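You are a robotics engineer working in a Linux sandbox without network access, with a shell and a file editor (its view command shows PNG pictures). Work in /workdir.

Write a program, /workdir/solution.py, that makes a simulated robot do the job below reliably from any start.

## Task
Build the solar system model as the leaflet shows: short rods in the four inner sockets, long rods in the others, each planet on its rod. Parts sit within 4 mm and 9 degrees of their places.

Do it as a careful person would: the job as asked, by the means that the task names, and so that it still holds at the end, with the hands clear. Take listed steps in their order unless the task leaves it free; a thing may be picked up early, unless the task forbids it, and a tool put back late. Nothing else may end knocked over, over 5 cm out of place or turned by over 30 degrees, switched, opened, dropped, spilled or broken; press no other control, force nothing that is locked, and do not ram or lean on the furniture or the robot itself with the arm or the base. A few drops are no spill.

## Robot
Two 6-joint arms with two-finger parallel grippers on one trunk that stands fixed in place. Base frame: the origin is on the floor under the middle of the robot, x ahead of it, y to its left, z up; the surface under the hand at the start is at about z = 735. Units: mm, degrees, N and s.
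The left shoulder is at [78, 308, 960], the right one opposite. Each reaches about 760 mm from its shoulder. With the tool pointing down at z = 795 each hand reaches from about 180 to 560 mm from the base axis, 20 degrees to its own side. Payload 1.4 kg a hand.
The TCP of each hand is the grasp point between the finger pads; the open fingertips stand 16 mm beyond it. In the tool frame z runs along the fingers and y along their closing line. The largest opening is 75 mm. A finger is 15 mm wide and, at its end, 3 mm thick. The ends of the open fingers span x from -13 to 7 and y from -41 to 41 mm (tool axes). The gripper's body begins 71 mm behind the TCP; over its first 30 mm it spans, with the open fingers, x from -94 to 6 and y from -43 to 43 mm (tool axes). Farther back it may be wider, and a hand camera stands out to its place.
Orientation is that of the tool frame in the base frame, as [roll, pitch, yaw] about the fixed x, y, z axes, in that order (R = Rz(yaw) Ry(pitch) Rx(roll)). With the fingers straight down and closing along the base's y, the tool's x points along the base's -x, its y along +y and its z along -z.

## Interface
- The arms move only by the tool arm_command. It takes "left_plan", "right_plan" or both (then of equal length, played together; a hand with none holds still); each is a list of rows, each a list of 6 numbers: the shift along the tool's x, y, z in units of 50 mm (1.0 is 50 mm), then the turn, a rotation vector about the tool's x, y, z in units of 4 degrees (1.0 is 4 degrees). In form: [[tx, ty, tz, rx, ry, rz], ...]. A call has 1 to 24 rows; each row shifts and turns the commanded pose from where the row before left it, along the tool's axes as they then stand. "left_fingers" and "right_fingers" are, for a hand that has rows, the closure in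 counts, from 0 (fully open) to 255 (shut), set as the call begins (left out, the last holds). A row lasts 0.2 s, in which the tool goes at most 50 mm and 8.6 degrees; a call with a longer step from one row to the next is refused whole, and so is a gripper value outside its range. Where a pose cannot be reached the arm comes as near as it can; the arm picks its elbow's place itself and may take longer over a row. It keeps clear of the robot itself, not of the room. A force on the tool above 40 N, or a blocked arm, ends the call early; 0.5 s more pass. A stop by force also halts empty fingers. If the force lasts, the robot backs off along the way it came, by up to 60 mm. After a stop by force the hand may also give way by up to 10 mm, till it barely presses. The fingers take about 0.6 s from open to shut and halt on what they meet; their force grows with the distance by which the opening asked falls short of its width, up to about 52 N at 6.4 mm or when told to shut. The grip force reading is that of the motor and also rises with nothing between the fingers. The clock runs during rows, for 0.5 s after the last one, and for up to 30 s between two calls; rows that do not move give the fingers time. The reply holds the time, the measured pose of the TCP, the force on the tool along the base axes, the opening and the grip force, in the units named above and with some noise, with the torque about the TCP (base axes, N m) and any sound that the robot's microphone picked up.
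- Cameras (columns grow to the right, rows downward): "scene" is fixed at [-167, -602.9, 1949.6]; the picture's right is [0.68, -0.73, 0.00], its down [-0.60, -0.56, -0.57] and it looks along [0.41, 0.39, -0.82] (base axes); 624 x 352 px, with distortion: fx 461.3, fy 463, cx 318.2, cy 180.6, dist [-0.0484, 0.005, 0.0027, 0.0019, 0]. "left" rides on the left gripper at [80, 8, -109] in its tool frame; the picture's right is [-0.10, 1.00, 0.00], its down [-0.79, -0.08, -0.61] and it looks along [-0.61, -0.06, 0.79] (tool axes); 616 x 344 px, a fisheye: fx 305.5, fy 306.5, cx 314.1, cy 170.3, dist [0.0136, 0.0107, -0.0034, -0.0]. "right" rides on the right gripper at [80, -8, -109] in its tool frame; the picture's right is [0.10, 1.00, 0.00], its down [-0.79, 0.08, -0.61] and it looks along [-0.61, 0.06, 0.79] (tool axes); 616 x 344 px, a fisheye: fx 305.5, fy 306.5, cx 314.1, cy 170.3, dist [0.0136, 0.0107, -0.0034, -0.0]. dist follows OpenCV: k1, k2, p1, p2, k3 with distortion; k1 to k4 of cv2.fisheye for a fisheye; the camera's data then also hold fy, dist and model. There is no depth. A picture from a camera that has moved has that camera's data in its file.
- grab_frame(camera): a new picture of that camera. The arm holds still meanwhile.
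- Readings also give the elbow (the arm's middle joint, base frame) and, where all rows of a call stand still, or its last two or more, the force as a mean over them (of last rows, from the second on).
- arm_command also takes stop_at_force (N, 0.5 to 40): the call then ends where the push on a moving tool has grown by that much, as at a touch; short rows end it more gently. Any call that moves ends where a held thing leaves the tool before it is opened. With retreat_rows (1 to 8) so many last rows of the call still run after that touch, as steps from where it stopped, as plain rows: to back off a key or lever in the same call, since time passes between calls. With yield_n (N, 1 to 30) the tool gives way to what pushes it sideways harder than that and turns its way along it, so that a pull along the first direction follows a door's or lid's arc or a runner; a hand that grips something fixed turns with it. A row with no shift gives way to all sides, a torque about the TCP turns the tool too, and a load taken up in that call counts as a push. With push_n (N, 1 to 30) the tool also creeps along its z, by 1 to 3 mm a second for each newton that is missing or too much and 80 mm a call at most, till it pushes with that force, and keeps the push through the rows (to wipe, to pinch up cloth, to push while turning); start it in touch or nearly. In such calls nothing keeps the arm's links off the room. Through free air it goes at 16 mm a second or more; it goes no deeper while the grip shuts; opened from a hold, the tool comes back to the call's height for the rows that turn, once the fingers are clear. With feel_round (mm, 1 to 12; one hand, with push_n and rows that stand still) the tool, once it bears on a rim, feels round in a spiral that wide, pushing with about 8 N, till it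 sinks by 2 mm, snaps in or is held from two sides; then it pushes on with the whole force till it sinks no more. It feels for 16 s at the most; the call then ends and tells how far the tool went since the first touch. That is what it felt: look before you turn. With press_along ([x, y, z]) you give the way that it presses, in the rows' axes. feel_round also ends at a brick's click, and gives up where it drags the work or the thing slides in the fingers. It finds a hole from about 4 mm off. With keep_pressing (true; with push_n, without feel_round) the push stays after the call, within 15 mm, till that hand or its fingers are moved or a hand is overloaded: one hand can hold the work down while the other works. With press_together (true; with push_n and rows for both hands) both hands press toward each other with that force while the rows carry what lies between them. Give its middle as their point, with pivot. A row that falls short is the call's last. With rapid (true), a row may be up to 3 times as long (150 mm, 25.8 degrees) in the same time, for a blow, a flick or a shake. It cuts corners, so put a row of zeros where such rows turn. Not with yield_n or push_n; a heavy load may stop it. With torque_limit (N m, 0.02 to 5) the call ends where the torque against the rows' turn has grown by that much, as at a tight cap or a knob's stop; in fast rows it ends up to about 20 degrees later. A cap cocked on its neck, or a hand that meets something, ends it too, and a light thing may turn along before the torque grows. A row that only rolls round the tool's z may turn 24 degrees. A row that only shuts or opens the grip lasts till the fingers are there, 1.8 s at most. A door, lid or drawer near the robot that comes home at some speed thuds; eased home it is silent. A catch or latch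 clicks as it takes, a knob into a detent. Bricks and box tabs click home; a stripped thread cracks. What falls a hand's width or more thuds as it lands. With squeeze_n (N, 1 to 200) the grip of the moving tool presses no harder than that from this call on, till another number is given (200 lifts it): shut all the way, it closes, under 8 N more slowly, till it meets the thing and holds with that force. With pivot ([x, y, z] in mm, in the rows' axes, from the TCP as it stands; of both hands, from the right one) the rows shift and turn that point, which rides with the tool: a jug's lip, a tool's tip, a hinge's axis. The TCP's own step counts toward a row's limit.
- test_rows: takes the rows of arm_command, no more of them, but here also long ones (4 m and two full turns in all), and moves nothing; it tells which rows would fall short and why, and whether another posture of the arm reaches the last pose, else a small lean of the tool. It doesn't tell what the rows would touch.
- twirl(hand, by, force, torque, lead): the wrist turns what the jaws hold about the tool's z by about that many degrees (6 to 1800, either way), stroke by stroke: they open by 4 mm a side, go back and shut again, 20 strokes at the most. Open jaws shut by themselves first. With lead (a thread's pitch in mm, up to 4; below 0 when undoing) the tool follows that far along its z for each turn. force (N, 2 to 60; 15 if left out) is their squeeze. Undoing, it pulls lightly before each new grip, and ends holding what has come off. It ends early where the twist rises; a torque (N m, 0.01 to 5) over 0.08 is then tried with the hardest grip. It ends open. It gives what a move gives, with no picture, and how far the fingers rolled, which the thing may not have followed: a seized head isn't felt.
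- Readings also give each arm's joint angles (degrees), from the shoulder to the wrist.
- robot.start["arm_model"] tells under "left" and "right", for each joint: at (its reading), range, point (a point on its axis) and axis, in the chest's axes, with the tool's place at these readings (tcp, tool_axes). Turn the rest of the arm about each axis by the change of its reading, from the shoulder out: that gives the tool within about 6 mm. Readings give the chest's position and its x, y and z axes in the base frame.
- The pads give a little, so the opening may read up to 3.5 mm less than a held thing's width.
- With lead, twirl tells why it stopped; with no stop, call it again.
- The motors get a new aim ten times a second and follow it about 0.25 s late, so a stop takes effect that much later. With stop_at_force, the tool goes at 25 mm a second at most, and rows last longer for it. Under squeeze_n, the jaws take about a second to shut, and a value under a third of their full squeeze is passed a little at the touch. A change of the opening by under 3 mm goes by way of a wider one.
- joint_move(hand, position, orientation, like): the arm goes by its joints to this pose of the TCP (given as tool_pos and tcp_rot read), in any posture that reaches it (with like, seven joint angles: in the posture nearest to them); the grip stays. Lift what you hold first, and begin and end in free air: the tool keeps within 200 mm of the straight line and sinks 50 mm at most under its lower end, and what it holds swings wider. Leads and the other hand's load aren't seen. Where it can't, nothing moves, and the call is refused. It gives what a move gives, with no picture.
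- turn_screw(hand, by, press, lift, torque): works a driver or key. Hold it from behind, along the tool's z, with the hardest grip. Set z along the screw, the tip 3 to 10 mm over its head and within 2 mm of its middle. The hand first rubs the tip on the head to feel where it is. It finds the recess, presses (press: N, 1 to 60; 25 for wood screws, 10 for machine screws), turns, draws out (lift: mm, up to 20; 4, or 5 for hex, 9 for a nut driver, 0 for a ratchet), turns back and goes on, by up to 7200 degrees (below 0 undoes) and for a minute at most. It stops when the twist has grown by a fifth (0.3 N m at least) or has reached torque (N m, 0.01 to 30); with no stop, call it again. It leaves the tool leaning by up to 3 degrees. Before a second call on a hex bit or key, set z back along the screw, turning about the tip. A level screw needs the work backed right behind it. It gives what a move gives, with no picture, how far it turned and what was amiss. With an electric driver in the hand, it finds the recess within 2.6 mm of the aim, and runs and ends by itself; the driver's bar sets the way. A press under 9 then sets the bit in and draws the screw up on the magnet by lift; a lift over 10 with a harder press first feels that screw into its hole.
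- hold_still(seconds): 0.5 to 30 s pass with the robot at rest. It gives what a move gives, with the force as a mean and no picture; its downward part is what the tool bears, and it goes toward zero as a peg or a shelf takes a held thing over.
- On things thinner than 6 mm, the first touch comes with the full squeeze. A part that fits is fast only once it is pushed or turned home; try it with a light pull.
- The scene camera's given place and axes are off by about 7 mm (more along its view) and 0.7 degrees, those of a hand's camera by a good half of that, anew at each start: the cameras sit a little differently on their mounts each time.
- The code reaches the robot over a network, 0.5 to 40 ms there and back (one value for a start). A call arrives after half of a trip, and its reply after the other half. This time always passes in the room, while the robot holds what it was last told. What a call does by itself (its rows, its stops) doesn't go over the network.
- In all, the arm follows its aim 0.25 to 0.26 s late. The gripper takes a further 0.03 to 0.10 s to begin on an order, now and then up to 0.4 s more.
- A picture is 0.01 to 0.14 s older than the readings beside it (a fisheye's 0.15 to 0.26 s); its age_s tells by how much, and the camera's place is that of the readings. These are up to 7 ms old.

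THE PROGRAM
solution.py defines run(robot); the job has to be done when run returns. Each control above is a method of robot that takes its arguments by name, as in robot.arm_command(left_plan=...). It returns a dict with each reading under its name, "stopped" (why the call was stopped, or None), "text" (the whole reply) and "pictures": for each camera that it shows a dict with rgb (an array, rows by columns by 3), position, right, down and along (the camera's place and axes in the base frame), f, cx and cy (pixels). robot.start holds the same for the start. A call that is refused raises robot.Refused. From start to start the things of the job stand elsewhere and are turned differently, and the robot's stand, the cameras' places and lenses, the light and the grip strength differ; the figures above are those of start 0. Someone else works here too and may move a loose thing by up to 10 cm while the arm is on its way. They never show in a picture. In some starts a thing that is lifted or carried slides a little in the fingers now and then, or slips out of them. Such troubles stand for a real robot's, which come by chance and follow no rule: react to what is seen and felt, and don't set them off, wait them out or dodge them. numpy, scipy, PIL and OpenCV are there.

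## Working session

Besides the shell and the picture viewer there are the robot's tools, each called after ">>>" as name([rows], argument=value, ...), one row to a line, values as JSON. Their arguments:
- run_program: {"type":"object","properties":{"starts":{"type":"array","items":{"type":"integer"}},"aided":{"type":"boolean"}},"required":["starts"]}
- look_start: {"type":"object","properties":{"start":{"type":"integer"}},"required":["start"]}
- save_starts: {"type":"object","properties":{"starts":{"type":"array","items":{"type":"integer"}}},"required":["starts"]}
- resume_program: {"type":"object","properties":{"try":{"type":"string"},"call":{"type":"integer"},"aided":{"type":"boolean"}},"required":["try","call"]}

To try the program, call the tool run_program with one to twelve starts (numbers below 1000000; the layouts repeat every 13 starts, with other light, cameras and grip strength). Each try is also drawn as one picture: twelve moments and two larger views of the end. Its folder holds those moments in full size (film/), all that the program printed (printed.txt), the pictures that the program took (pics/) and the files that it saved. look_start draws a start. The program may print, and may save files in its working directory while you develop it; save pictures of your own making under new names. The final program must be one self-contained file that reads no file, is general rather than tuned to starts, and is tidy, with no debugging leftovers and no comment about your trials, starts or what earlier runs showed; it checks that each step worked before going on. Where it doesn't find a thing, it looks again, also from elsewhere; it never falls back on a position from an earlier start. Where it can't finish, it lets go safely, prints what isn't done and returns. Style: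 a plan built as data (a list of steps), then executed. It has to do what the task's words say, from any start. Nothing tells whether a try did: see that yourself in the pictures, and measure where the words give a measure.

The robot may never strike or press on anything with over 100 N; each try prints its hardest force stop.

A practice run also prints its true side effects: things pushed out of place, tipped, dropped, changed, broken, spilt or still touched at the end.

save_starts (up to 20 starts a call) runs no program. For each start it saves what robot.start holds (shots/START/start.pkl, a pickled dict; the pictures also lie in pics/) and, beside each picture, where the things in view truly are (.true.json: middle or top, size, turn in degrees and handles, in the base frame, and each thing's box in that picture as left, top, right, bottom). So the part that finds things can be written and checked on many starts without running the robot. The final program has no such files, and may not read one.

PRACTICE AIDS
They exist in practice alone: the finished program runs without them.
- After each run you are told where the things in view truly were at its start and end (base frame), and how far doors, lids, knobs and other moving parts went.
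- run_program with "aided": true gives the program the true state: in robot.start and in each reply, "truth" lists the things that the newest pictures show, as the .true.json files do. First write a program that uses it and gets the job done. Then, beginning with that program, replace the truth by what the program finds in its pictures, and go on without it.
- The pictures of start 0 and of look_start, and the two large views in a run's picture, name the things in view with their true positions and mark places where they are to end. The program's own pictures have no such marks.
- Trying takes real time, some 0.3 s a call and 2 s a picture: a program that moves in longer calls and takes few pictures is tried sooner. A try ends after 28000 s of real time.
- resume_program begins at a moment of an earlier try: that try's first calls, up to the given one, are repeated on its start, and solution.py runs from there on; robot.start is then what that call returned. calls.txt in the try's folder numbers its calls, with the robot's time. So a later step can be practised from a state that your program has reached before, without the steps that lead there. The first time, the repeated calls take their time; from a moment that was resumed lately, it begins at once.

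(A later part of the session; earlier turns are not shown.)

```bash
cd /workdir; cat src/d_estimate.py src/e_hand_shape.py src/f_things.py src/g_world.py
```

```text
# ---------------------------------------------------------------- where the hands and the fixtures truly are

TABLE = 735.0
HANDS = ("left", "right")


class Estimate:
    """A Kalman filter over the arms' errors and the places of the flat things that stand on the table.

    An arm has joint offsets, a shift, sag under weight, a small error of its camera's mount and a
    passing error (backlash) that fades as it moves. A fixture has x, y and its turn.
    """

    OFFSET, SHIFT, SAG, MOUNT, PASSING = slice(0, 6), slice(6, 9), slice(9, 12), slice(12, 18), slice(18, 24)
    PASSING_SPREAD = np.array([0.8] * 3 + [0.15 * DEGREE] * 3)
    ARM_SPREAD = np.concatenate([np.array([1.0, 2.5, 1.5, 3.5, 2.0, 2.5]) * DEGREE, [60.0] * 3,
                                 np.array([0.1, 0.3, 0.6]) * DEGREE, [0.4] * 3, [0.2 * DEGREE] * 3, PASSING_SPREAD])
    EDGE_FLOOR = np.diag([0.15] * 3 + [0.06 * DEGREE] * 3) ** 2

    def __init__(self, chains):
        self.chains = chains
        self.index = {hand: np.arange(24) + 24 * i for i, hand in enumerate(HANDS)}
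        self.x = np.zeros(48)
        self.P = np.diag(np.tile(self.ARM_SPREAD, 2) ** 2)
        self.mount = {}
        self.last_q = {}
        for hand, y in zip(HANDS, (150, -150)):
            self.pin(hand, frame(aimed(0, 0), [370, y, 850]), 5.0)

    def pin(self, hand, read, mm):
        """Enters that, whatever the joints' errors, the fingertips lie about this near to their reading here."""
        H = np.zeros((3, len(self.x)))
        H[:, self.index[hand]] = self.true_tool(hand, read)[1][:3]
        self.P = self.P - self.P @ H.T @ np.linalg.solve(H @ self.P @ H.T + mm * mm * np.eye(3), H @ self.P)

    def knows(self, name):
        return name in self.index

    def put(self, name, pose, mm=40.0, degrees=10.0):
        """Enters a fixture anew, forgetting where it was."""
        if name not in self.index:
            self.index[name] = np.arange(3) + len(self.x)
            self.x, self.P = np.pad(self.x, (0, 3)), np.pad(self.P, (0, 3))
        i = self.index[name]
        self.x[i] = pose[0, 3], pose[1, 3], math.atan2(pose[1, 0], pose[0, 0])
        self.P[i, :] = self.P[:, i] = 0
        self.loosen(name, mm, degrees)

    def loosen(self, name, mm, degrees):
        i = self.index[name]
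        self.P[i, i] += np.array([mm, mm, degrees * DEGREE]) ** 2

    def fixture(self, name, x=None):
        px, py, yaw = (self.x if x is None else x)[self.index[name]]
        return frame(rot(UP * yaw), [px, py, TABLE])

    def joint_errors(self, hand, q, x=None):
        e = (self.x if x is None else x)[self.index[hand]]
        errors = np.zeros(np.shape(q)) + e[self.OFFSET]
        errors[..., 1:4] += e[self.SAG] * self.chains[hand].loads(q)
        return errors

    def shift(self, hand):
        return self.x[self.index[hand]][self.SHIFT]

    def true_tool(self, hand, read, x=None):
        """The true pose of the tool for a read one, and its slopes along the arm's errors."""
        chain, e = self.chains[hand], (self.x if x is None else x)[self.index[hand]]
        q = chain.solve(read)
        T, J = chain.forward(q + self.joint_errors(hand, q, x))
        T = shifted(T @ inv(chain.forward(q)[0]) @ read, e[self.SHIFT])
        own = np.kron(np.eye(2), T[:3, :3])
        T = nudged(T, own @ e[self.MOUNT] + e[self.PASSING])
        return T, np.hstack([J, np.eye(6, 3), J[:, 1:4] * chain.loads(q), own, np.eye(6)])

    def reading_for(self, hand, T):
        """The pose that the motors read when the tool is truly at T."""
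        chain = self.chains[hand]
        q = chain.solve(shifted(T, -self.shift(hand)))
        read = chain.forward(q - self.joint_errors(hand, q))[0]
        for _ in range(3):
            read = nudged(read, gap(T, self.true_tool(hand, read)[0]))
        return read

    def moved(self, hand, read):
        """Lets the passing error fade by how far the arm went since its last picture."""
        q = self.chains[hand].solve(read)
        way = np.degrees(np.abs(q - self.last_q.get(hand, q)).max())
        self.last_q[hand] = q
        keep = math.exp(-way / 25) * (1 - 0.15 * min(way / 0.5, 1))
        i = self.index[hand][self.PASSING]
        self.x[i] *= keep
        self.P[i, :] *= keep
        self.P[:, i] *= keep
        self.P[i, i] += (1 - keep * keep) * self.PASSING_SPREAD ** 2

    def expected(self, hand, read, name, x=None):
        """A fixture's pose in the hand camera's axes, and its slopes along the state."""
        T, J = self.true_tool(hand, read, x)
        eye, thing = inv(T @ self.mount[hand]), self.fixture(name, x)
        lever = np.eye(6)
        lever[:3, 3:] = np.cross(np.eye(3), T[:3, 3] - thing[:3, 3])
        H = np.zeros((6, len(self.x)))
        H[:, self.index[hand]] = -lever @ J
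        H[:, self.index[name]] = np.eye(6)[:, [0, 1, 5]]
        return eye @ thing, np.kron(np.eye(2), eye[:3, :3]) @ H

    def update(self, hand, read, name, fit):
        soften = np.linalg.inv(np.eye(6) + fit.information @ self.EDGE_FLOOR)
        information, pull = soften @ fit.information, soften @ fit.pull
        x = self.x
        for _ in range(3):
            pose, H = self.expected(hand, read, name, x)
            gain = self.P @ H.T @ np.linalg.inv(np.eye(6) + information @ H @ self.P @ H.T)
            x = self.x + gain @ (pull + information @ (gap(fit.pose, pose) + H @ (x - self.x)))
        self.x = x
        self.P = self.P - gain @ information @ H @ self.P
        self.P = 0.5 * (self.P + self.P.T)


# ---------------------------------------------------------------- the shape of a hand

OPEN = 75.0
FINGER_BACK = np.array([[-6.15, -0.43, 11.5], [-42.2, 1.7, -28.5]])
FINGER_FRONT = np.array([[6.9, 2.8, 14.3], [7.15, 7.5, -12.9], [7.25, 25.0, -55.2]])
FINGER_SECTIONS = ((16, -3, 3), (4, -13, 4.5), (-13, -28, 7.5), (-34, -47, 16.5), (-55, -66, 25), (-71, -80, 25))
HAND_HULL = [((-10, 0, -10), (-35, 0, -70), 48), ((-44, 0, -90), (-44, 0, -270), 56), ((0, 0, -120), (90, 0, -120), 24)]


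def finger_outline(width):
    def edge(a, b, outward, count, part):
        return segment(a + 0.06 * (b - a), b + 0.06 * (a - b), outward, count, part)

    edges = []
    for part, side in enumerate((1, -1)):
        back, front = ((corners + [0, width / 2, 0]) * [1, side, 1] for corners in (FINGER_BACK, FINGER_FRONT))
        edges += [edge(*back, [0, -side, 0], 24, part), edge(*front[:2], [0, side, 0], 12, part),
                  edge(*front[1:], [0, side, 0], 20, part),
                  segment(front[0] - [0, 2.0 * side, 0], front[0] - [0, 0.75 * side, 0], UP, 3, part)]
    return joined(edges)


def hand_mask(picture, mount, width, margin=3):
    """An image that is 1 where the hand's own fingers and body hide the room."""
    blocks = []
    for side in (1, -1):
        rings = [np.array([[x, side * (width / 2 + y), z] for x, y in ((back, 0), (7.3, 0), (7.3, thick))])
                 for z, back, thick in FINGER_SECTIONS]
        blocks += [np.vstack(pair) for pair in zip(rings, rings[1:])]
    for y in (-45, -15, 15):
        blocks.append(np.array([[x, y + dy, z] for x, z in ((9, -62), (9, -110), (-20, -62)) for dy in (0, 30)]))
    mask = np.zeros(picture.rgb.shape[:2], np.uint8)
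    for corners in blocks:
        points = (corners[:, None] + corners[None]).reshape(-1, 3) / 2
        cv2.fillConvexPoly(mask, cv2.convexHull(np.int32(np.round(picture.pixels(carry(inv(mount), points))))), 1)
    grown = cv2.getStructuringElement(cv2.MORPH_ELLIPSE, (2 * margin + 1, 2 * margin + 1))
    return cv2.dilate(mask, grown).astype(np.float32)


def hand_balls(width):
    """Balls (x, y, z, radius, in the tool's axes) that together cover a hand with this opening."""
    balls = []
    depths, backs, thicks = np.array(FINGER_SECTIONS, float)[::-1].T
    for z in (14, 9, 3, -4, -12, -21, -31, -43, -58):
        back, radius = np.interp(z, depths, backs), np.interp(z, depths, thicks) / 2 + 0.5
        count = int((7 - back) / max(1.6 * radius, 5.0)) + 1
        for x in np.linspace(back + 0.8 * radius, 7 - 0.8 * radius, max(count, 2)):
            balls += [(x, side * (width / 2 + radius - 0.5), z, radius) for side in (1, -1)]
    balls += [(x, side * (width / 2 + 12), -58, 13) for x in (-68, -83) for side in (1, -1)]
    balls += [(x, y, -86, 18) for x in np.linspace(-79, -9, 4) for y in np.linspace(-30, 30, 3)]
    balls += [(-44, 0, z, 40) for z in (-130, -170, -210, -250)] + [(-95, 0, -200, 42)]
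    balls += [(x, 0, -120, 14) for x in (5, 25, 45, 65)] + [(88, y, -119, 18) for y in (-8, 8)]
    return np.array(balls, float)


# ---------------------------------------------------------------- the things of the job

WOOD = np.array([170.0, 150.0, 120.0])
SOCKETS = {"Mercury": (-11.84, 54.88), "Venus": (-43.03, -50.43), "Earth": (-73.77, 19.18), "Mars": (28.68, -81.60),
           "Jupiter": (66.16, 71.67), "Saturn": (101.64, -38.40), "Uranus": (-75.00, 91.65),
           "Neptune": (-38.46, -121.57)}
SHELF_FRONT, SHELF_LOW, SHELF_TOP = 163.0, 785.0, 864.0


def at(xy, z):
    return np.array([xy[0], xy[1], z], float)


def ramp(value, zero, one):
    return np.clip((value - zero) / (one - zero), 0, 1)


def corner_distance(a, b):
    """The distance from a corner's region, given the distances from its two sides."""
    return np.where((a > 0) & (b > 0), np.hypot(a, b), np.maximum(a, b))


class View(Picture):
    """A picture of a hand's camera, balanced so that the table has its usual colour."""

    def __init__(self, data, hand):
        super().__init__(data)
        self.hand, self.width = hand.name, hand.width
        self.read = self.given @ inv(hand.given_mount)
        self.raw = self.rgb
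        self.prepare(hand.balance, hand.estimate.mount[hand.name])

    def prepare(self, balance, mount):
        self.rgb = (self.raw * balance).astype(np.float32)
        smooth = cv2.GaussianBlur(self.rgb, (0, 0), 0.7)
        self.warmth, self.green = np.moveaxis(chroma(smooth), -1, 0).copy()
        self.light = np.log((smooth.mean(2) + 6) / np.float32(WOOD.mean() + 6))
        self.blocked = hand_mask(self, mount, self.width)
        self._grain = None

    def grain(self):
        """The direction across the edges at each pixel, as a vector of the doubled angle; 0 where there are none."""
        if self._grain is None:
            logs = np.log(self.rgb + 12)
            logs = cv2.GaussianBlur(3 * logs - 2 * logs.mean(2, keepdims=True), (0, 0), 0.9)
            gx, gy = (cv2.Sobel(logs, -1, *order) / 8 for order in ((1, 0), (0, 1)))
            xx, yy, xy = (cv2.GaussianBlur(m.mean(2), (0, 0), 1.2) for m in (gx * gx, gy * gy, gx * gy))
            self._grain = np.dstack([xx - yy, 2 * xy]) / (xx + yy + np.float32(0.012) ** 2)[..., None]
        return self._grain

    def streaks(self):
        """The grain on thin strips alone."""
        logs = cv2.GaussianBlur(np.log(self.rgb + 12), (0, 0), 1.2)
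        disc = cv2.getStructuringElement(cv2.MORPH_ELLIPSE, (13, 13))
        thin = cv2.morphologyEx(logs, cv2.MORPH_CLOSE, disc) - cv2.morphologyEx(logs, cv2.MORPH_OPEN, disc)
        return self.grain() * ramp(thin.max(2), 0.05, 0.3)[..., None]

    def covered(self, solids):
        """An image that is 1 where the hand or one of these capsules shows."""
        mask = self.blocked.copy()
        for a, b, radius in solids:
            ends = self.project(np.array([a, b]))
            if self.inside(ends, -60).all():
                width = 2 * self.focal[0] * (radius + 2) / max(norm(b - self.pose[:3, 3]), 30)
                cv2.line(mask, *np.int32(np.round(ends)).tolist(), 1, int(width) + 1)
        return mask

    def cool(self):
        return -self.warmth / 0.4

    def navy(self):
        return ramp(self.warmth, -0.15, -0.4) * ramp(self.light, -0.3, -0.6)

    def slate(self):
        return ramp(self.warmth, 0.1, -0.1) * ramp(self.warmth, -0.65, -0.45) * ramp(self.green, -0.08, -0.02)

    def orange(self):
        return ramp(self.warmth, 0.8, 1.3)

    def white(self):
        return ramp(self.warmth, 0.3, 0.18) * ramp(self.light, -0.3, -0.05)


class Base:
    """The disc with the sun and the eight sockets."""

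    name, yaws = "base", [0]
    RADIUS, TOP, SOCKET_TOP, SOCKET_RADIUS = 140.0, 17.3, 33.6, 7.25
    SUN, SUN_RADIUS = np.array([0.0, 0.0, 30.0]), 32.0
    likeness = staticmethod(View.cool)
    footprint = circle(np.zeros(3), UP, RADIUS, 16).points

    def patches(self):
        """Points where a colour is expected (weight over 0) or not expected, for the first search."""
        def ring(*radii):
            return np.vstack([circle(np.zeros(3), UP, radius, 24).points for radius in radii])
        return [(View.navy, self.TOP, ring(65, 95, 120), 0.45), (View.navy, self.TOP, ring(165), -0.3),
                (View.orange, 35, ring(8, 18), 0.25)]

    def outline(self, eye, sockets=True):
        sun = ball_outline(eye, self.SUN, self.SUN_RADIUS, 60, 9).flipped()
        edges = [circle(UP * self.TOP, UP, self.RADIUS, 200, 8), sun[sun.points[:, 2] > self.TOP]]
        for i, xy in enumerate(SOCKETS.values() if sockets else ()):
            post = post_outline(eye, at(xy, self.TOP), at(xy, self.SOCKET_TOP), self.SOCKET_RADIUS, 24, 5, i)
            edges += [edge.flipped() for edge in post]
        return joined(edges)

    def solids(self):
        return [(self.SUN, self.SUN, self.SUN_RADIUS - 0.5)] + [
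            (at(xy, self.TOP), at(xy, self.SOCKET_TOP - 5), self.SOCKET_RADIUS - 0.5) for xy in SOCKETS.values()]

    def gaps(self, p):
        """How far points lie beside it and above it."""
        return np.hypot(p[..., 0], p[..., 1]) - self.RADIUS, p[..., 2] - self.TOP


class Board:
    """A flat board with eight wooden posts on it."""

    TOP, yaws = 8.0, range(-90, 90, 4)
    likeness = staticmethod(View.cool)

    def __init__(self, name, half, places, posts):
        self.name, self.half, self.posts = name, np.array(half), posts
        self.places = list(itertools.product(*places))
        self.footprint = np.array([at(self.half * signs, 0) for signs in itertools.product((1, -1), repeat=2)])

    def patches(self):
        def border(by):
            x, y = self.half + by
            return np.array([(a * x, b * y, 0) for a in np.linspace(-1, 1, 11) for b in np.linspace(-1, 1, 5)
                             if abs(a) == 1 or abs(b) == 1])
        return [(View.slate, self.TOP, np.vstack([border(-8), border(-45)]), 0.55),
                (View.slate, self.TOP, border(12), -0.45)]

    def outline(self, eye):
        edges = []
        for k, way in enumerate(np.array([[1.0, 0, 0], [-1, 0, 0], [0, 1, 0], [0, -1, 0]])):
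            out, length = self.half[k // 2], self.half[1 - k // 2]
            middle, along = way * out + UP * (0 if eye @ way > out else self.TOP), np.cross(UP, way) * (length - 2)
            edges.append(segment(middle - along, middle + along, way, int(length / 5), 8 + k))
        low, high, radius = self.posts[0]
        for i, xy in enumerate(self.places):
            post = post_outline(eye, at(xy, low), at(xy, high), radius, 20, int((high - low) / 4), i)
            edges += [edge.flipped() for edge in post[:3 if len(self.posts) == 1 else 2]]
        return joined(edges)

    def solids(self):
        return [(at(xy, low), at(xy, high - 0.6 * radius), radius - 0.5)
                for xy in self.places for low, high, radius in self.posts]

    def gaps(self, p):
        return (np.abs(p[..., :2]) - self.half).max(-1), p[..., 2] - self.TOP


class Leaflet:
    """The leaning board with the leaflet; its origin is the middle of its lower edge."""

    name, yaws = "leaflet", range(-48, 49, 4)
    TOP = math.nan
    HALF, FOOT, RISE = 211.5, np.array([0.0, 0.0, 3.0]), np.array([149.5, 0.0, 262.0])
    footprint = np.array([[0, HALF, 0], [0, -HALF, 0]])

    @staticmethod
    def likeness(view):
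        return (view.light - 1.5 * view.warmth) / 0.3

    def patches(self):
        def row(share, ys):
            return np.array([self.FOOT + share * self.RISE + [0, y, 0] for y in ys])
        lower = np.linspace(-200, 200, 21)
        patches = [(View.white, 12, row(0.035, lower), 0.25), (View.white, 0, row(-0.08, lower), -0.25)]
        for share in (0.1, 0.25, 0.45, 0.7):
            z = self.FOOT[2] + share * self.RISE[2]
            patches += [(View.white, z, row(share, [-203, -140, -70, 0, 70, 140, 203]), 0.0625),
                        (View.white, z, row(share, [-235, -223, 223, 235]), -0.0625)]
        return patches

    def outline(self, eye):
        a, b = self.FOOT + [0, self.HALF, 0], self.FOOT - [0, self.HALF, 0]
        return joined([segment(a, b, -self.RISE, 50, 0), segment(a + self.RISE, b + self.RISE, self.RISE, 40, 1),
                       segment(a, a + self.RISE, [0, 1, 0], 40, 2), segment(b, b + self.RISE, [0, -1, 0], 40, 3)])

    def solids(self):
        return []

    def gaps(self, p):
        before = (p - self.FOOT) @ unit(np.cross(self.RISE, [0, 1, 0]))
        return corner_distance(np.abs(p[..., 1]) - self.HALF, before), p[..., 2] - self.FOOT[2] - self.RISE[2]


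BASE, LEAFLET = Base(), Leaflet()
RACK = Board("rack", (119.6, 54.4), ((-90, -30, 30, 90), (-30, 30)), [(8, 24, 7.4)])
TRAY = Board("tray", (149.2, 79.4), ((-114, -38, 38, 114), (-43, 43)), [(8, 16, 7.14), (16, 24, 3.9)])
FIXTURES = (BASE, RACK, TRAY, LEAFLET)


# ---------------------------------------------------------------- what is known of the table

class World:
    """The fixtures (in the estimate) and the loose parts, and how pictures update them."""

    def __init__(self, estimate):
        self.estimate = estimate
        self.parts, self.hands = [], {}

    def axes(self, name):
        """The pose of something that can bear a part: a hand, a fixture or the table."""
        if name in self.hands:
            return self.hands[name].pose
        return np.eye(4) if name == "table" else self.estimate.fixture(name)

    def fixtures(self):
        return [(f, self.estimate.fixture(f.name)) for f in FIXTURES if self.estimate.knows(f.name)]

    def solids(self, without=()):
        """Everything that stands up from the table, as capsules."""
        solids = [(carry(T, a), carry(T, b), radius) for f, T in self.fixtures() for a, b, radius in f.solids()]
        for part in self.parts:
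            if part not in without:
                solids += part.solids(self)
        return solids

    def place(self, view):
        view.pose = self.estimate.true_tool(view.hand, view.read)[0] @ self.estimate.mount[view.hand]
        return view

    def search(self, views, fixture, cell=5.0):
        """The likeliest place of a fixture on the table by its colours, and how well they match (1 at best)."""
        xs, ys = np.arange(0, 1050, cell), np.arange(-750, 750, cell)
        grid = np.stack(np.meshgrid(xs, ys, indexing="ij"), -1)
        layers = []
        for colour, z, points, weight in fixture.patches():
            total, count = np.zeros((2, len(xs), len(ys)), np.float32)
            for view in views:
                pixels = self.place(view).project(np.dstack([grid, np.full(grid.shape[:2], TABLE + z)]))
                seen = view.inside(pixels, 1) & (view.sample(pixels, view.blocked) < 0.5)
                total += seen * (2 * view.sample(pixels, colour(view)) - 1)
                count += seen
            layers.append((np.pad(total / np.maximum(count, 1), 60) * (weight / len(points)), points))
        best = (-1.0, None)
        for yaw in fixture.yaws:
            score = np.zeros(grid.shape[:2], np.float32)
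            for layer, points in layers:
                for i, j in np.round((points @ turn(UP, yaw).T)[:, :2] / cell).astype(int) + 60:
                    score += layer[i:i + len(xs), j:j + len(ys)]
            i, j = np.unravel_index(np.argmax(score), score.shape)
            if score[i, j] > best[0]:
                best = (float(score[i, j]), frame(turn(UP, yaw), [xs[i], ys[j], TABLE]))
        return best

    def locate(self, fixture, views):
        """Finds a fixture anew in these pictures. Returns whether it was found."""
        if fixture is not BASE:
            self.estimate.put(fixture.name, self.search(views, fixture)[1], 10, 3.5)
            return any([self.track(view, fixture).good for view in views])
        found = False
        hits = [(*self.search([view], BASE), view) for view in views]
        for _, pose, view in sorted(hits, key=lambda hit: (hit[2].hand == "left", -hit[0])):
            if not found:
                self.estimate.put(BASE.name, pose)
            found |= self.track(view, BASE, anew=not found).good
        return found

    def fit(self, view, fixture, guess, spread, reaches, **shape):
        """Fits the outline of a fixture and the rods that stand in it, as far as nothing hides it, to a picture."""
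        to_own = inv(self.estimate.fixture(fixture.name))
        solids = [(carry(to_own, a), carry(to_own, b), radius) for a, b, radius in self.solids()]
        rods = [part for part in self.parts if isinstance(part, Rod) and part.bearer == fixture.name and part.seat]

        def outline_of(eye):
            edges = [fixture.outline(eye, **shape)]
            for rod in rods:
                edges += [Outline(edge.points, edge.tangents, 0.0, 12) for edge in post_outline(
                    eye, rod.middle - UP * (rod.drop - 22), rod.middle + UP * rod.drop, rod.radius, 12, 8)[1:]]
            outline = joined(edges)
            return outline[~hidden(eye, outline.points, solids)]

        return fit_pose(view, guess, spread, outline_of, reaches, fixture.likeness(view), view.blocked)

    def turn_base(self, view, pose):
        """Turns the base about its middle till its sockets lie on the brass spots of the picture."""
        turns = [frame(turn(UP, yaw), np.zeros(3)) for yaw in np.arange(0, 360, 1.5)]
        spots = np.vstack([circle(at(xy, 28), UP, 4, 6).points for xy in SOCKETS.values()])
        pixels = view.pixels(np.array([carry(pose @ T, spots) for T in turns]))
        brass = view.sample(pixels, ramp(view.warmth, 0.0, 0.5)) * view.inside(pixels) * (
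            view.sample(pixels, view.blocked) < 0.5)
        return pose @ turns[np.argmax(brass.sum(1))]

    def track(self, view, fixture, anew=False):
        """Corrects the estimate by a fixture's edges in a picture, if they fit well. Returns the fit."""
        self.estimate.moved(view.hand, view.read)
        guess, H = self.estimate.expected(view.hand, view.read, fixture.name)
        spread = 2 * H @ self.estimate.P @ H.T + np.diag([1.0] * 3 + [0.3 * DEGREE] * 3) ** 2
        points = fixture.outline(inv(guess)[:3, 3]).points[::10]
        points = carry(guess, points)[view.inside(view.pixels(carry(guess, points)))]
        if not len(points):
            return Fit(guess)
        moves = np.concatenate([np.tile(np.eye(3), (len(points), 1, 1)),
                                np.cross(np.eye(3), (points - guess[:3, 3])[:, None]).transpose(0, 2, 1)], 2)
        doubt = np.sqrt(np.einsum("nij,jk,nik->n", moves, spread, moves)) / np.linalg.norm(points, axis=1)
        widest = np.clip(1.5 * view.focal[0] * np.median(doubt), 6, 24)
        reaches = [reach for reach in (24, 16, 12, 8, 6, 4, 3, 2) if reach <= widest]
        if anew and fixture is BASE:
            guess = self.turn_base(view, self.fit(view, BASE, guess, spread, reaches, sockets=False).pose)
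            reaches = (6, 4, 3, 2)
        fit = self.fit(view, fixture, guess, spread, reaches)
        if fit.good:
            if anew:
                self.estimate.put(fixture.name, self.place(view).pose @ fit.pose)
            self.estimate.update(view.hand, view.read, fixture.name, fit)
        self.place(view)
        return fit
```

```bash
cd /workdir; cat src/h_hand.py src/i_parts.py
```

```text
# ---------------------------------------------------------------- moving one hand

STANDOFF = 45.0


class Trouble(Exception):
    """A step did not go as planned."""


class Unreachable(Trouble):
    """No way was found for a move, and nothing has moved."""


class Hand:
    """Drives one arm. Its joints trail their command by a play, which every move takes up beforehand."""

    PLAY, PLAY_PER_LOAD = np.radians([[0.25, 0.37, 0.45, 0.39, 0.40, 0.33], [0, 0.047, 0, 0, 0, 0]])
    ROW_MM, ROW_DEGREES, ROWS, SETTLE = 40.0, 7.0, 24, 2

    def __init__(self, robot, name, estimate):
        self.robot, self.name, self.estimate = robot, name, estimate
        self.chain = estimate.chains[name]
        self.side = 1 if name == "left" else -1
        self.load, self.busy, self.balked = None, True, []
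        self.take(robot.start)
        self.command = self.q.copy()
        self.given_mount = inv(self.read) @ Picture(robot.start["pictures"][name]).given
        self.balance = np.ones(3)
        estimate.mount[name] = self.given_mount

    def calibrate(self, views):
        """Learns from these views how the camera sits beside the fingers and what colour cast it has."""
        spread = np.diag([3.5, 2.5, 5.0] + [0.3 * DEGREE] * 3) ** 2
        nominal = inv(self.given_mount)
        prior, pose = np.linalg.inv(spread), nominal
        for reaches in ((20, 14, 10, 8, 6, 4, 3, 2), (4, 3, 2)):
            information, pull = prior, np.zeros(6)
            for view in views:
                dark = -np.log(cv2.GaussianBlur(view.raw, (0, 0), 0.7).max(2) + 10) / 0.6
                fit = fit_pose(view, pose, spread, lambda eye: finger_outline(view.width), reaches, dark)
                if fit.share > 0.6:
                    information = information + fit.information
                    pull = pull + fit.pull + fit.information @ gap(fit.pose, nominal)
            pose = nudged(nominal, np.linalg.solve(information, pull))
        self.estimate.mount[self.name] = inv(pose)
        table = np.mgrid[300:700:8.0, -600:350:8.0, TABLE:TABLE + 1].reshape(3, -1).T
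        colours = np.vstack([view.sample(pixels[view.inside(pixels)], view.raw) for view in views
                             for pixels in [view.project(table)] if view.inside(pixels).any()])
        self.balance = WOOD / np.median(colours[colours.sum(1) > np.median(colours.sum(1))], 0)
        for view in views:
            view.prepare(self.balance, inv(pose))

    def look(self):
        view = View(self.robot.grab_frame(camera=self.name)["pictures"][self.name], self)
        self.read, self.q = view.read, self.chain.solve(view.read)
        return view

    def take(self, reply):
        self.reply = reply
        self.read = frame(from_euler(reply[self.name + "_tcp_rot"]), reply[self.name + "_tool_pos"])
        self.q = self.chain.solve(self.read)
        self.width = reply[self.name + "_gripper_width"]
        self.force = np.array(reply[self.name + "_force"], float)

    @property
    def pose(self):
        """Where the tool truly is."""
        return self.estimate.true_tool(self.name, self.read)[0]

    def joints_for(self, pose):
        return self.chain.solve(self.estimate.reading_for(self.name, pose))

    def rows(self, commands):
        """The rows that lead the command through these joint angles."""
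        rows, last = [], self.chain.forward(self.command)[0]
        for q in commands:
            pose = self.chain.forward(q)[0]
            step = gap(pose, last)
            count = int(max(norm(step[:3]) / 49, norm(step[3:]) / DEGREE / 8.4)) + 1
            for _ in range(count):
                R = last[:3, :3].T
                rows.append(np.concatenate([R @ step[:3] / 50, R @ step[3:] / DEGREE / 4]) / count)
                last = nudged(last, step / count)
        return [[float(value) for value in row] for row in rows]

    def send(self, commands, fingers=None, **options):
        """Plays joint commands as they are."""
        rows = self.rows(commands)
        if fingers is not None:
            options[self.name + "_fingers"] = int(round(np.clip(255 * (1 - fingers / OPEN), 0, 255)))
        for first in range(0, len(rows), self.ROWS):
            try:
                self.take(self.robot.arm_command(**{self.name + "_plan": rows[first:first + self.ROWS]}, **options))
            except self.robot.Refused as refusal:
                raise Trouble(f"a move was refused: {refusal}") from None
            if self.reply["stopped"]:
                self.command = self.q.copy()
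                raise Trouble(self.reply["stopped"])
        self.command = np.array(commands[-1])

    def play(self, q):
        return self.PLAY + self.PLAY_PER_LOAD * abs(self.chain.loads(q)[0])

    def follow(self, path, trust, **options):
        """Leads the joints along a path. That share of the miss at its end is put down to the command."""
        play = self.play(self.q)
        lag, anchor, commands = np.clip((self.command - self.q) / play, -1, 1), self.q.copy(), []
        for q in path:
            share = np.clip(np.abs(q - anchor) / (0.08 * DEGREE), 0, 1) ** 2
            lag = lag + share * (np.sign(q - anchor) - lag)
            anchor = np.where(share >= 1, q, anchor)
            commands.append(q + lag * self.play(q))
        self.send(commands + commands[-1:] * self.SETTLE, **options)
        miss = gap(self.read, self.chain.forward(path[-1])[0])
        self.command += (1.0 if trust and norm(miss[:3]) > 5 else trust) * (self.q - path[-1])

    def glide(self, corners, pace=1.0, trust=0.6, **options):
        """Goes through these joint angles, starting and ending each call gently."""
        corners = np.array([self.q, *corners])
        steps = [gap(self.chain.forward(b)[0], self.chain.forward(a)[0]) for a, b in zip(corners, corners[1:])]
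        lengths = [max(norm(s[:3]) / self.ROW_MM, norm(s[3:]) / DEGREE / self.ROW_DEGREES,
                       np.abs(d).max() / DEGREE / 9, 1e-6) for s, d in zip(steps, np.diff(corners, axis=0))]
        along = np.concatenate([[0], np.cumsum(lengths)]) / pace
        calls = int(along[-1] / (self.ROWS - self.SETTLE - 4)) + 1
        rows = np.arange(int(along[-1] / calls) + 4)
        speeds = np.minimum(np.minimum(rows + 0.5, rows[::-1] + 0.4) / 2, 1)
        for call in range(calls):
            marks = (call + np.cumsum(speeds) / speeds.sum()) * along[-1] / calls
            self.follow(np.stack([np.interp(marks, along, column) for column in corners.T], 1), trust, **options)

    def line(self, pose, pace=0.25, **options):
        """Takes the tool straight to a pose."""
        start = self.pose
        way = gap(pose, start)
        count = int(max(norm(way[:3]) / 15, norm(way[3:]) / DEGREE / 5)) + 1
        self.glide([self.joints_for(nudged(start, way * (i + 1) / count)) for i in range(count)], pace, **options)

    def close_in(self, pose):
        """Brings the fingers round a thing, with a halt on the way to take up the command's error."""
        self.line(shifted(pose, -14 * pose[:3, 2]), trust=0.8)
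        self.line(pose)
        if norm(gap(self.pose, pose)[:3]) > 4.5:
            self.line(pose)

    def back_off(self):
        self.line(shifted(self.pose, -STANDOFF * self.pose[:3, 2]))

    def reached(self, pose, mm):
        """Whether the tool has come this near to a pose; one that it hasn't is not planned for again."""
        if norm(gap(self.pose, pose)[:3]) > mm:
            self.balked.append(pose)
            return False
        return True

    def stroke(self, pose, trust):
        """Comes down to a pose with a run-up for every joint, so that each arrives from the same side."""
        end, top = self.joints_for(pose), self.joints_for(shifted(pose, UP * 9))
        way = np.where(np.abs(end - top) > 0.03 * DEGREE, np.sign(end - top), 1) * 0.7 * DEGREE
        rise = pose[2, 3] + 9 - self.pose[2, 3]
        start = self.joints_for(shifted(self.pose, UP * max(rise, rise / 2)))
        self.follow([start] + [top - way * k for k in (1, 1, 0.6, 0.25, 0)]
                    + [top + (end - top) * k for k in (0.3, 0.6, 0.85, 1)], trust)

    def lower(self, mm):
        """Goes on down after a stroke. Returns how far the tool went."""
        start = self.pose
        way = self.joints_for(shifted(start, -UP * mm)) - self.joints_for(start)
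        shares = np.linspace(0, 1, int(mm / 2.5) + 2)[1:]
        self.send([self.command + way * share for share in [*shares, *[1] * self.SETTLE]])
        return start[2, 3] - self.pose[2, 3]

    def press(self, end, sliding=0.0):
        """Goes down gently till something holds the tool up. Returns how high it is over the height end.

        Within sliding of the end it pushes a little harder, against the friction in a hole.
        """
        short = 0.0
        while True:
            height = self.pose[2, 3] - end
            limit = 5.5 if 3 < height < sliding else 3.3
            if short > limit or height < -4:
                return height
            step = min(limit + 1.2 - short, 5.0)
            short += step - self.lower(step)

    def settle(self):
        self.send([self.command] * 2)

    def grip(self, width):
        """Moves the fingers with the arm at ease."""
        self.send([self.q] * 3, fingers=width)


# ---------------------------------------------------------------- the loose parts

class Seat:
    """Where a part goes: over this point of a fixture, with its foot or its flat at this height."""

    def __init__(self, fixture, xy, height):
        self.fixture, self.point = fixture, at(xy, height)

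    def middle(self, world, part):
        return carry(world.axes(self.fixture.name), self.point + UP * part.drop)


class Part:
    """A rod or a planet. Its middle and its upward axis are kept in the axes of what bears it.

    depth is how far it sinks into its seat, and hover how high over that place it is brought first.
    sway is how unsure its axis is, in degrees, and SURE how well its outline matches where it truly is.
    """

    def __init__(self, name):
        self.name, self.bearer, self.seat = name, None, None

    def put(self, world, bearer, middle, axis):
        T = inv(world.axes(bearer))
        self.bearer, self.middle, self.axis, self.seat = bearer, carry(T, middle), T[:3, :3] @ unit(axis), None

    def settle(self, world, seat):
        self.put(world, seat.fixture.name, seat.middle(world, self), UP)
        self.seat = seat

    def lose(self):
        self.bearer = self.seat = None

    def pose(self, world):
        middle, axis = self.where(world)
        return frame(basis(axis), middle)

    def where(self, world):
        T = world.axes(self.bearer)
        return carry(T, self.middle), T[:3, :3] @ self.axis

    def solids(self, world):
        return self.capsules(*self.where(world)) if self.bearer else []

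    def balls(self):
        """Balls that cover the part, in the axes of what bears it."""
        return np.array([[*point, radius] for a, b, radius in self.capsules(self.middle, self.axis)
                         for point in np.linspace(a, b, int(norm(b - a) / 10) + 1)])


class Rod(Part):
    """A steel rod; drop is its foot's distance from its middle."""

    radius, width, level_grip, depth, hover = 4.0, 8.0, True, 15.6, 42.0
    CONTACT, GRIP, SURE = np.array([-1.0, 0.0, 6.0]), 18.0, 0.35

    def __init__(self, name, length):
        super().__init__(name)
        self.length, self.drop = length, length / 2

    def capsules(self, middle, axis):
        return [(middle - axis * (self.drop - 4), middle + axis * (self.drop - 4), self.radius - 0.3)]

    @property
    def sway(self):
        return 1.0 if self.bearer and not self.lying else 3.0

    @property
    def lying(self):
        return self.bearer == "table" and abs(self.axis[2]) < 0.8

    def held_middle(self, axis):
        """Where its middle lies in the tool's axes when it is held with this axis; if it lies, at the fingertips."""
        contact = self.CONTACT
        if self.lying:
            down, tips = np.cross(axis, [0, 1, 0]) * math.copysign(1, axis[0]), hand_balls(0)
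            lowest = tips[np.argmax(np.where(tips[:, 3] < 5, tips[:, :3] @ down + tips[:, 3], -np.inf))]
            contact = lowest[:3] * [1, 0, 1] + down * (lowest[3] + 0.8 - self.radius)
        return contact - axis * (self.drop - self.GRIP)

    def outline(self, eye):
        edges = post_outline(eye, -UP * self.drop, UP * self.drop, self.radius, 20, int(self.length / 2))
        return joined([Outline(e.points, e.tangents, e.outward, part) for part, e in enumerate(edges)])


class Planet(Part):
    """A ball with a flat, in which the hole for the rod is; drop is the flat's distance from the middle.

    Each of its colours is the middle and the spread of warmth, green and light.
    """

    FLAT, HOLE, SURE = 7.0, 4.5, 0.45
    depth, hover, lying = 11.0, 29.0, False

    def __init__(self, name, radius, *colours, ring=0.0):
        super().__init__(name)
        self.radius, self.colours, self.ring = radius, colours, ring
        self.drop = math.sqrt(radius ** 2 - self.FLAT ** 2)
        self.width, self.level_grip = 2 * max(radius, ring), ring > 0
        self.sway = 6.0 if ring else 0.1

    def capsules(self, middle, axis):
        rim = circle(middle, axis, self.ring - 2, 12).points if self.ring else np.zeros((0, 3))
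        return [(middle, middle, self.radius)] + [(a, b, 2.5) for a, b in zip(rim, np.roll(rim, 1, 0))]

    def held_middle(self, axis):
        depth = max(19.5 - self.drop, 2.0)
        return np.array([0.4 * depth - 2.5, 0.0, depth])

    def height(self, tilt):
        """How high its middle lies when it rests with this tilt, in degrees."""
        a = np.asarray(tilt) * DEGREE
        ball = self.radius * np.cos(np.maximum(math.asin(self.FLAT / self.radius) - a, 0))
        return np.maximum(ball, self.ring * np.sin(a) + 1.25 * np.abs(np.cos(a)))

    def likeness(self, view):
        channels = (view.warmth, view.green, view.light)
        far = np.min([sum(((c - m) / s) ** 2 for c, m, s in zip(channels, *colour)) for colour in self.colours], 0)
        return np.float32(1 / (1 + (far / 6) ** 2))

    def outline(self, eye):
        ball = ball_outline(eye, np.zeros(3), self.radius, 72)
        ball = ball[ball.points[:, 2] > -self.drop]
        if not self.ring:
            return ball
        rim = joined(post_outline(eye, -UP * 1.25, UP * 1.25, self.ring, 100, 0, 1))
        share = eye[2] / (eye[2] - ball.points[:, 2:])
        behind = (share[:, 0] < 1) & (np.linalg.norm(eye + share * (ball.points - eye), axis=1) < self.ring + 2)
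        seam = circle(UP * math.copysign(1.25, eye[2]), UP, self.radius, 60)
        return joined([ball[~behind], seam[np.sum((eye - seam.points) * seam.points, 1) > 0],
                       rim[~hidden(eye, rim.points, [(np.zeros(3), np.zeros(3), self.radius + 1)])]])


ROD_LENGTHS = {"short rod": 60.0, "long rod": 95.0}
HOLDERS = [Seat(RACK, xy, RACK.TOP) for xy in RACK.places]
PEGS = [Seat(TRAY, xy, TRAY.posts[0][1]) for xy in TRAY.places]
ROD_SEATS = {name: Seat(BASE, xy, BASE.SOCKET_TOP - Rod.depth) for name, xy in SOCKETS.items()}


def kit():
    rods = [Rod(name, length) for name, length in ROD_LENGTHS.items() for _ in range(4)]
    planets = [Planet("Mercury", 12.0, ((0.14, 0.01, -0.40), (0.09, 0.025, 0.35))),
               Planet("Venus", 15.5, ((0.31, 0.072, 0.10), (0.06, 0.018, 0.30))),
               Planet("Earth", 16.0, ((-0.80, 0.09, -0.55), (0.28, 0.07, 0.45)),
                      ((-0.05, 0.50, -0.65), (0.17, 0.20, 0.45))),
               Planet("Mars", 13.5, ((1.20, -0.28, -0.62), (0.35, 0.10, 0.45))),
               Planet("Jupiter", 25.0, ((0.92, 0.075, -0.45), (0.26, 0.05, 0.55)),
                      ((1.05, -0.04, -0.85), (0.20, 0.035, 0.50))),
               Planet("Saturn", 20.0, ((0.95, 0.30, -0.15), (0.20, 0.07, 0.40)), ring=29.0),
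               Planet("Uranus", 18.5, ((-0.61, 0.38, -0.27), (0.15, 0.06, 0.40))),
               Planet("Neptune", 18.0, ((-0.95, -0.31, -0.65), (0.22, 0.06, 0.45)))]
    return rods, {planet.name: planet for planet in planets}
```

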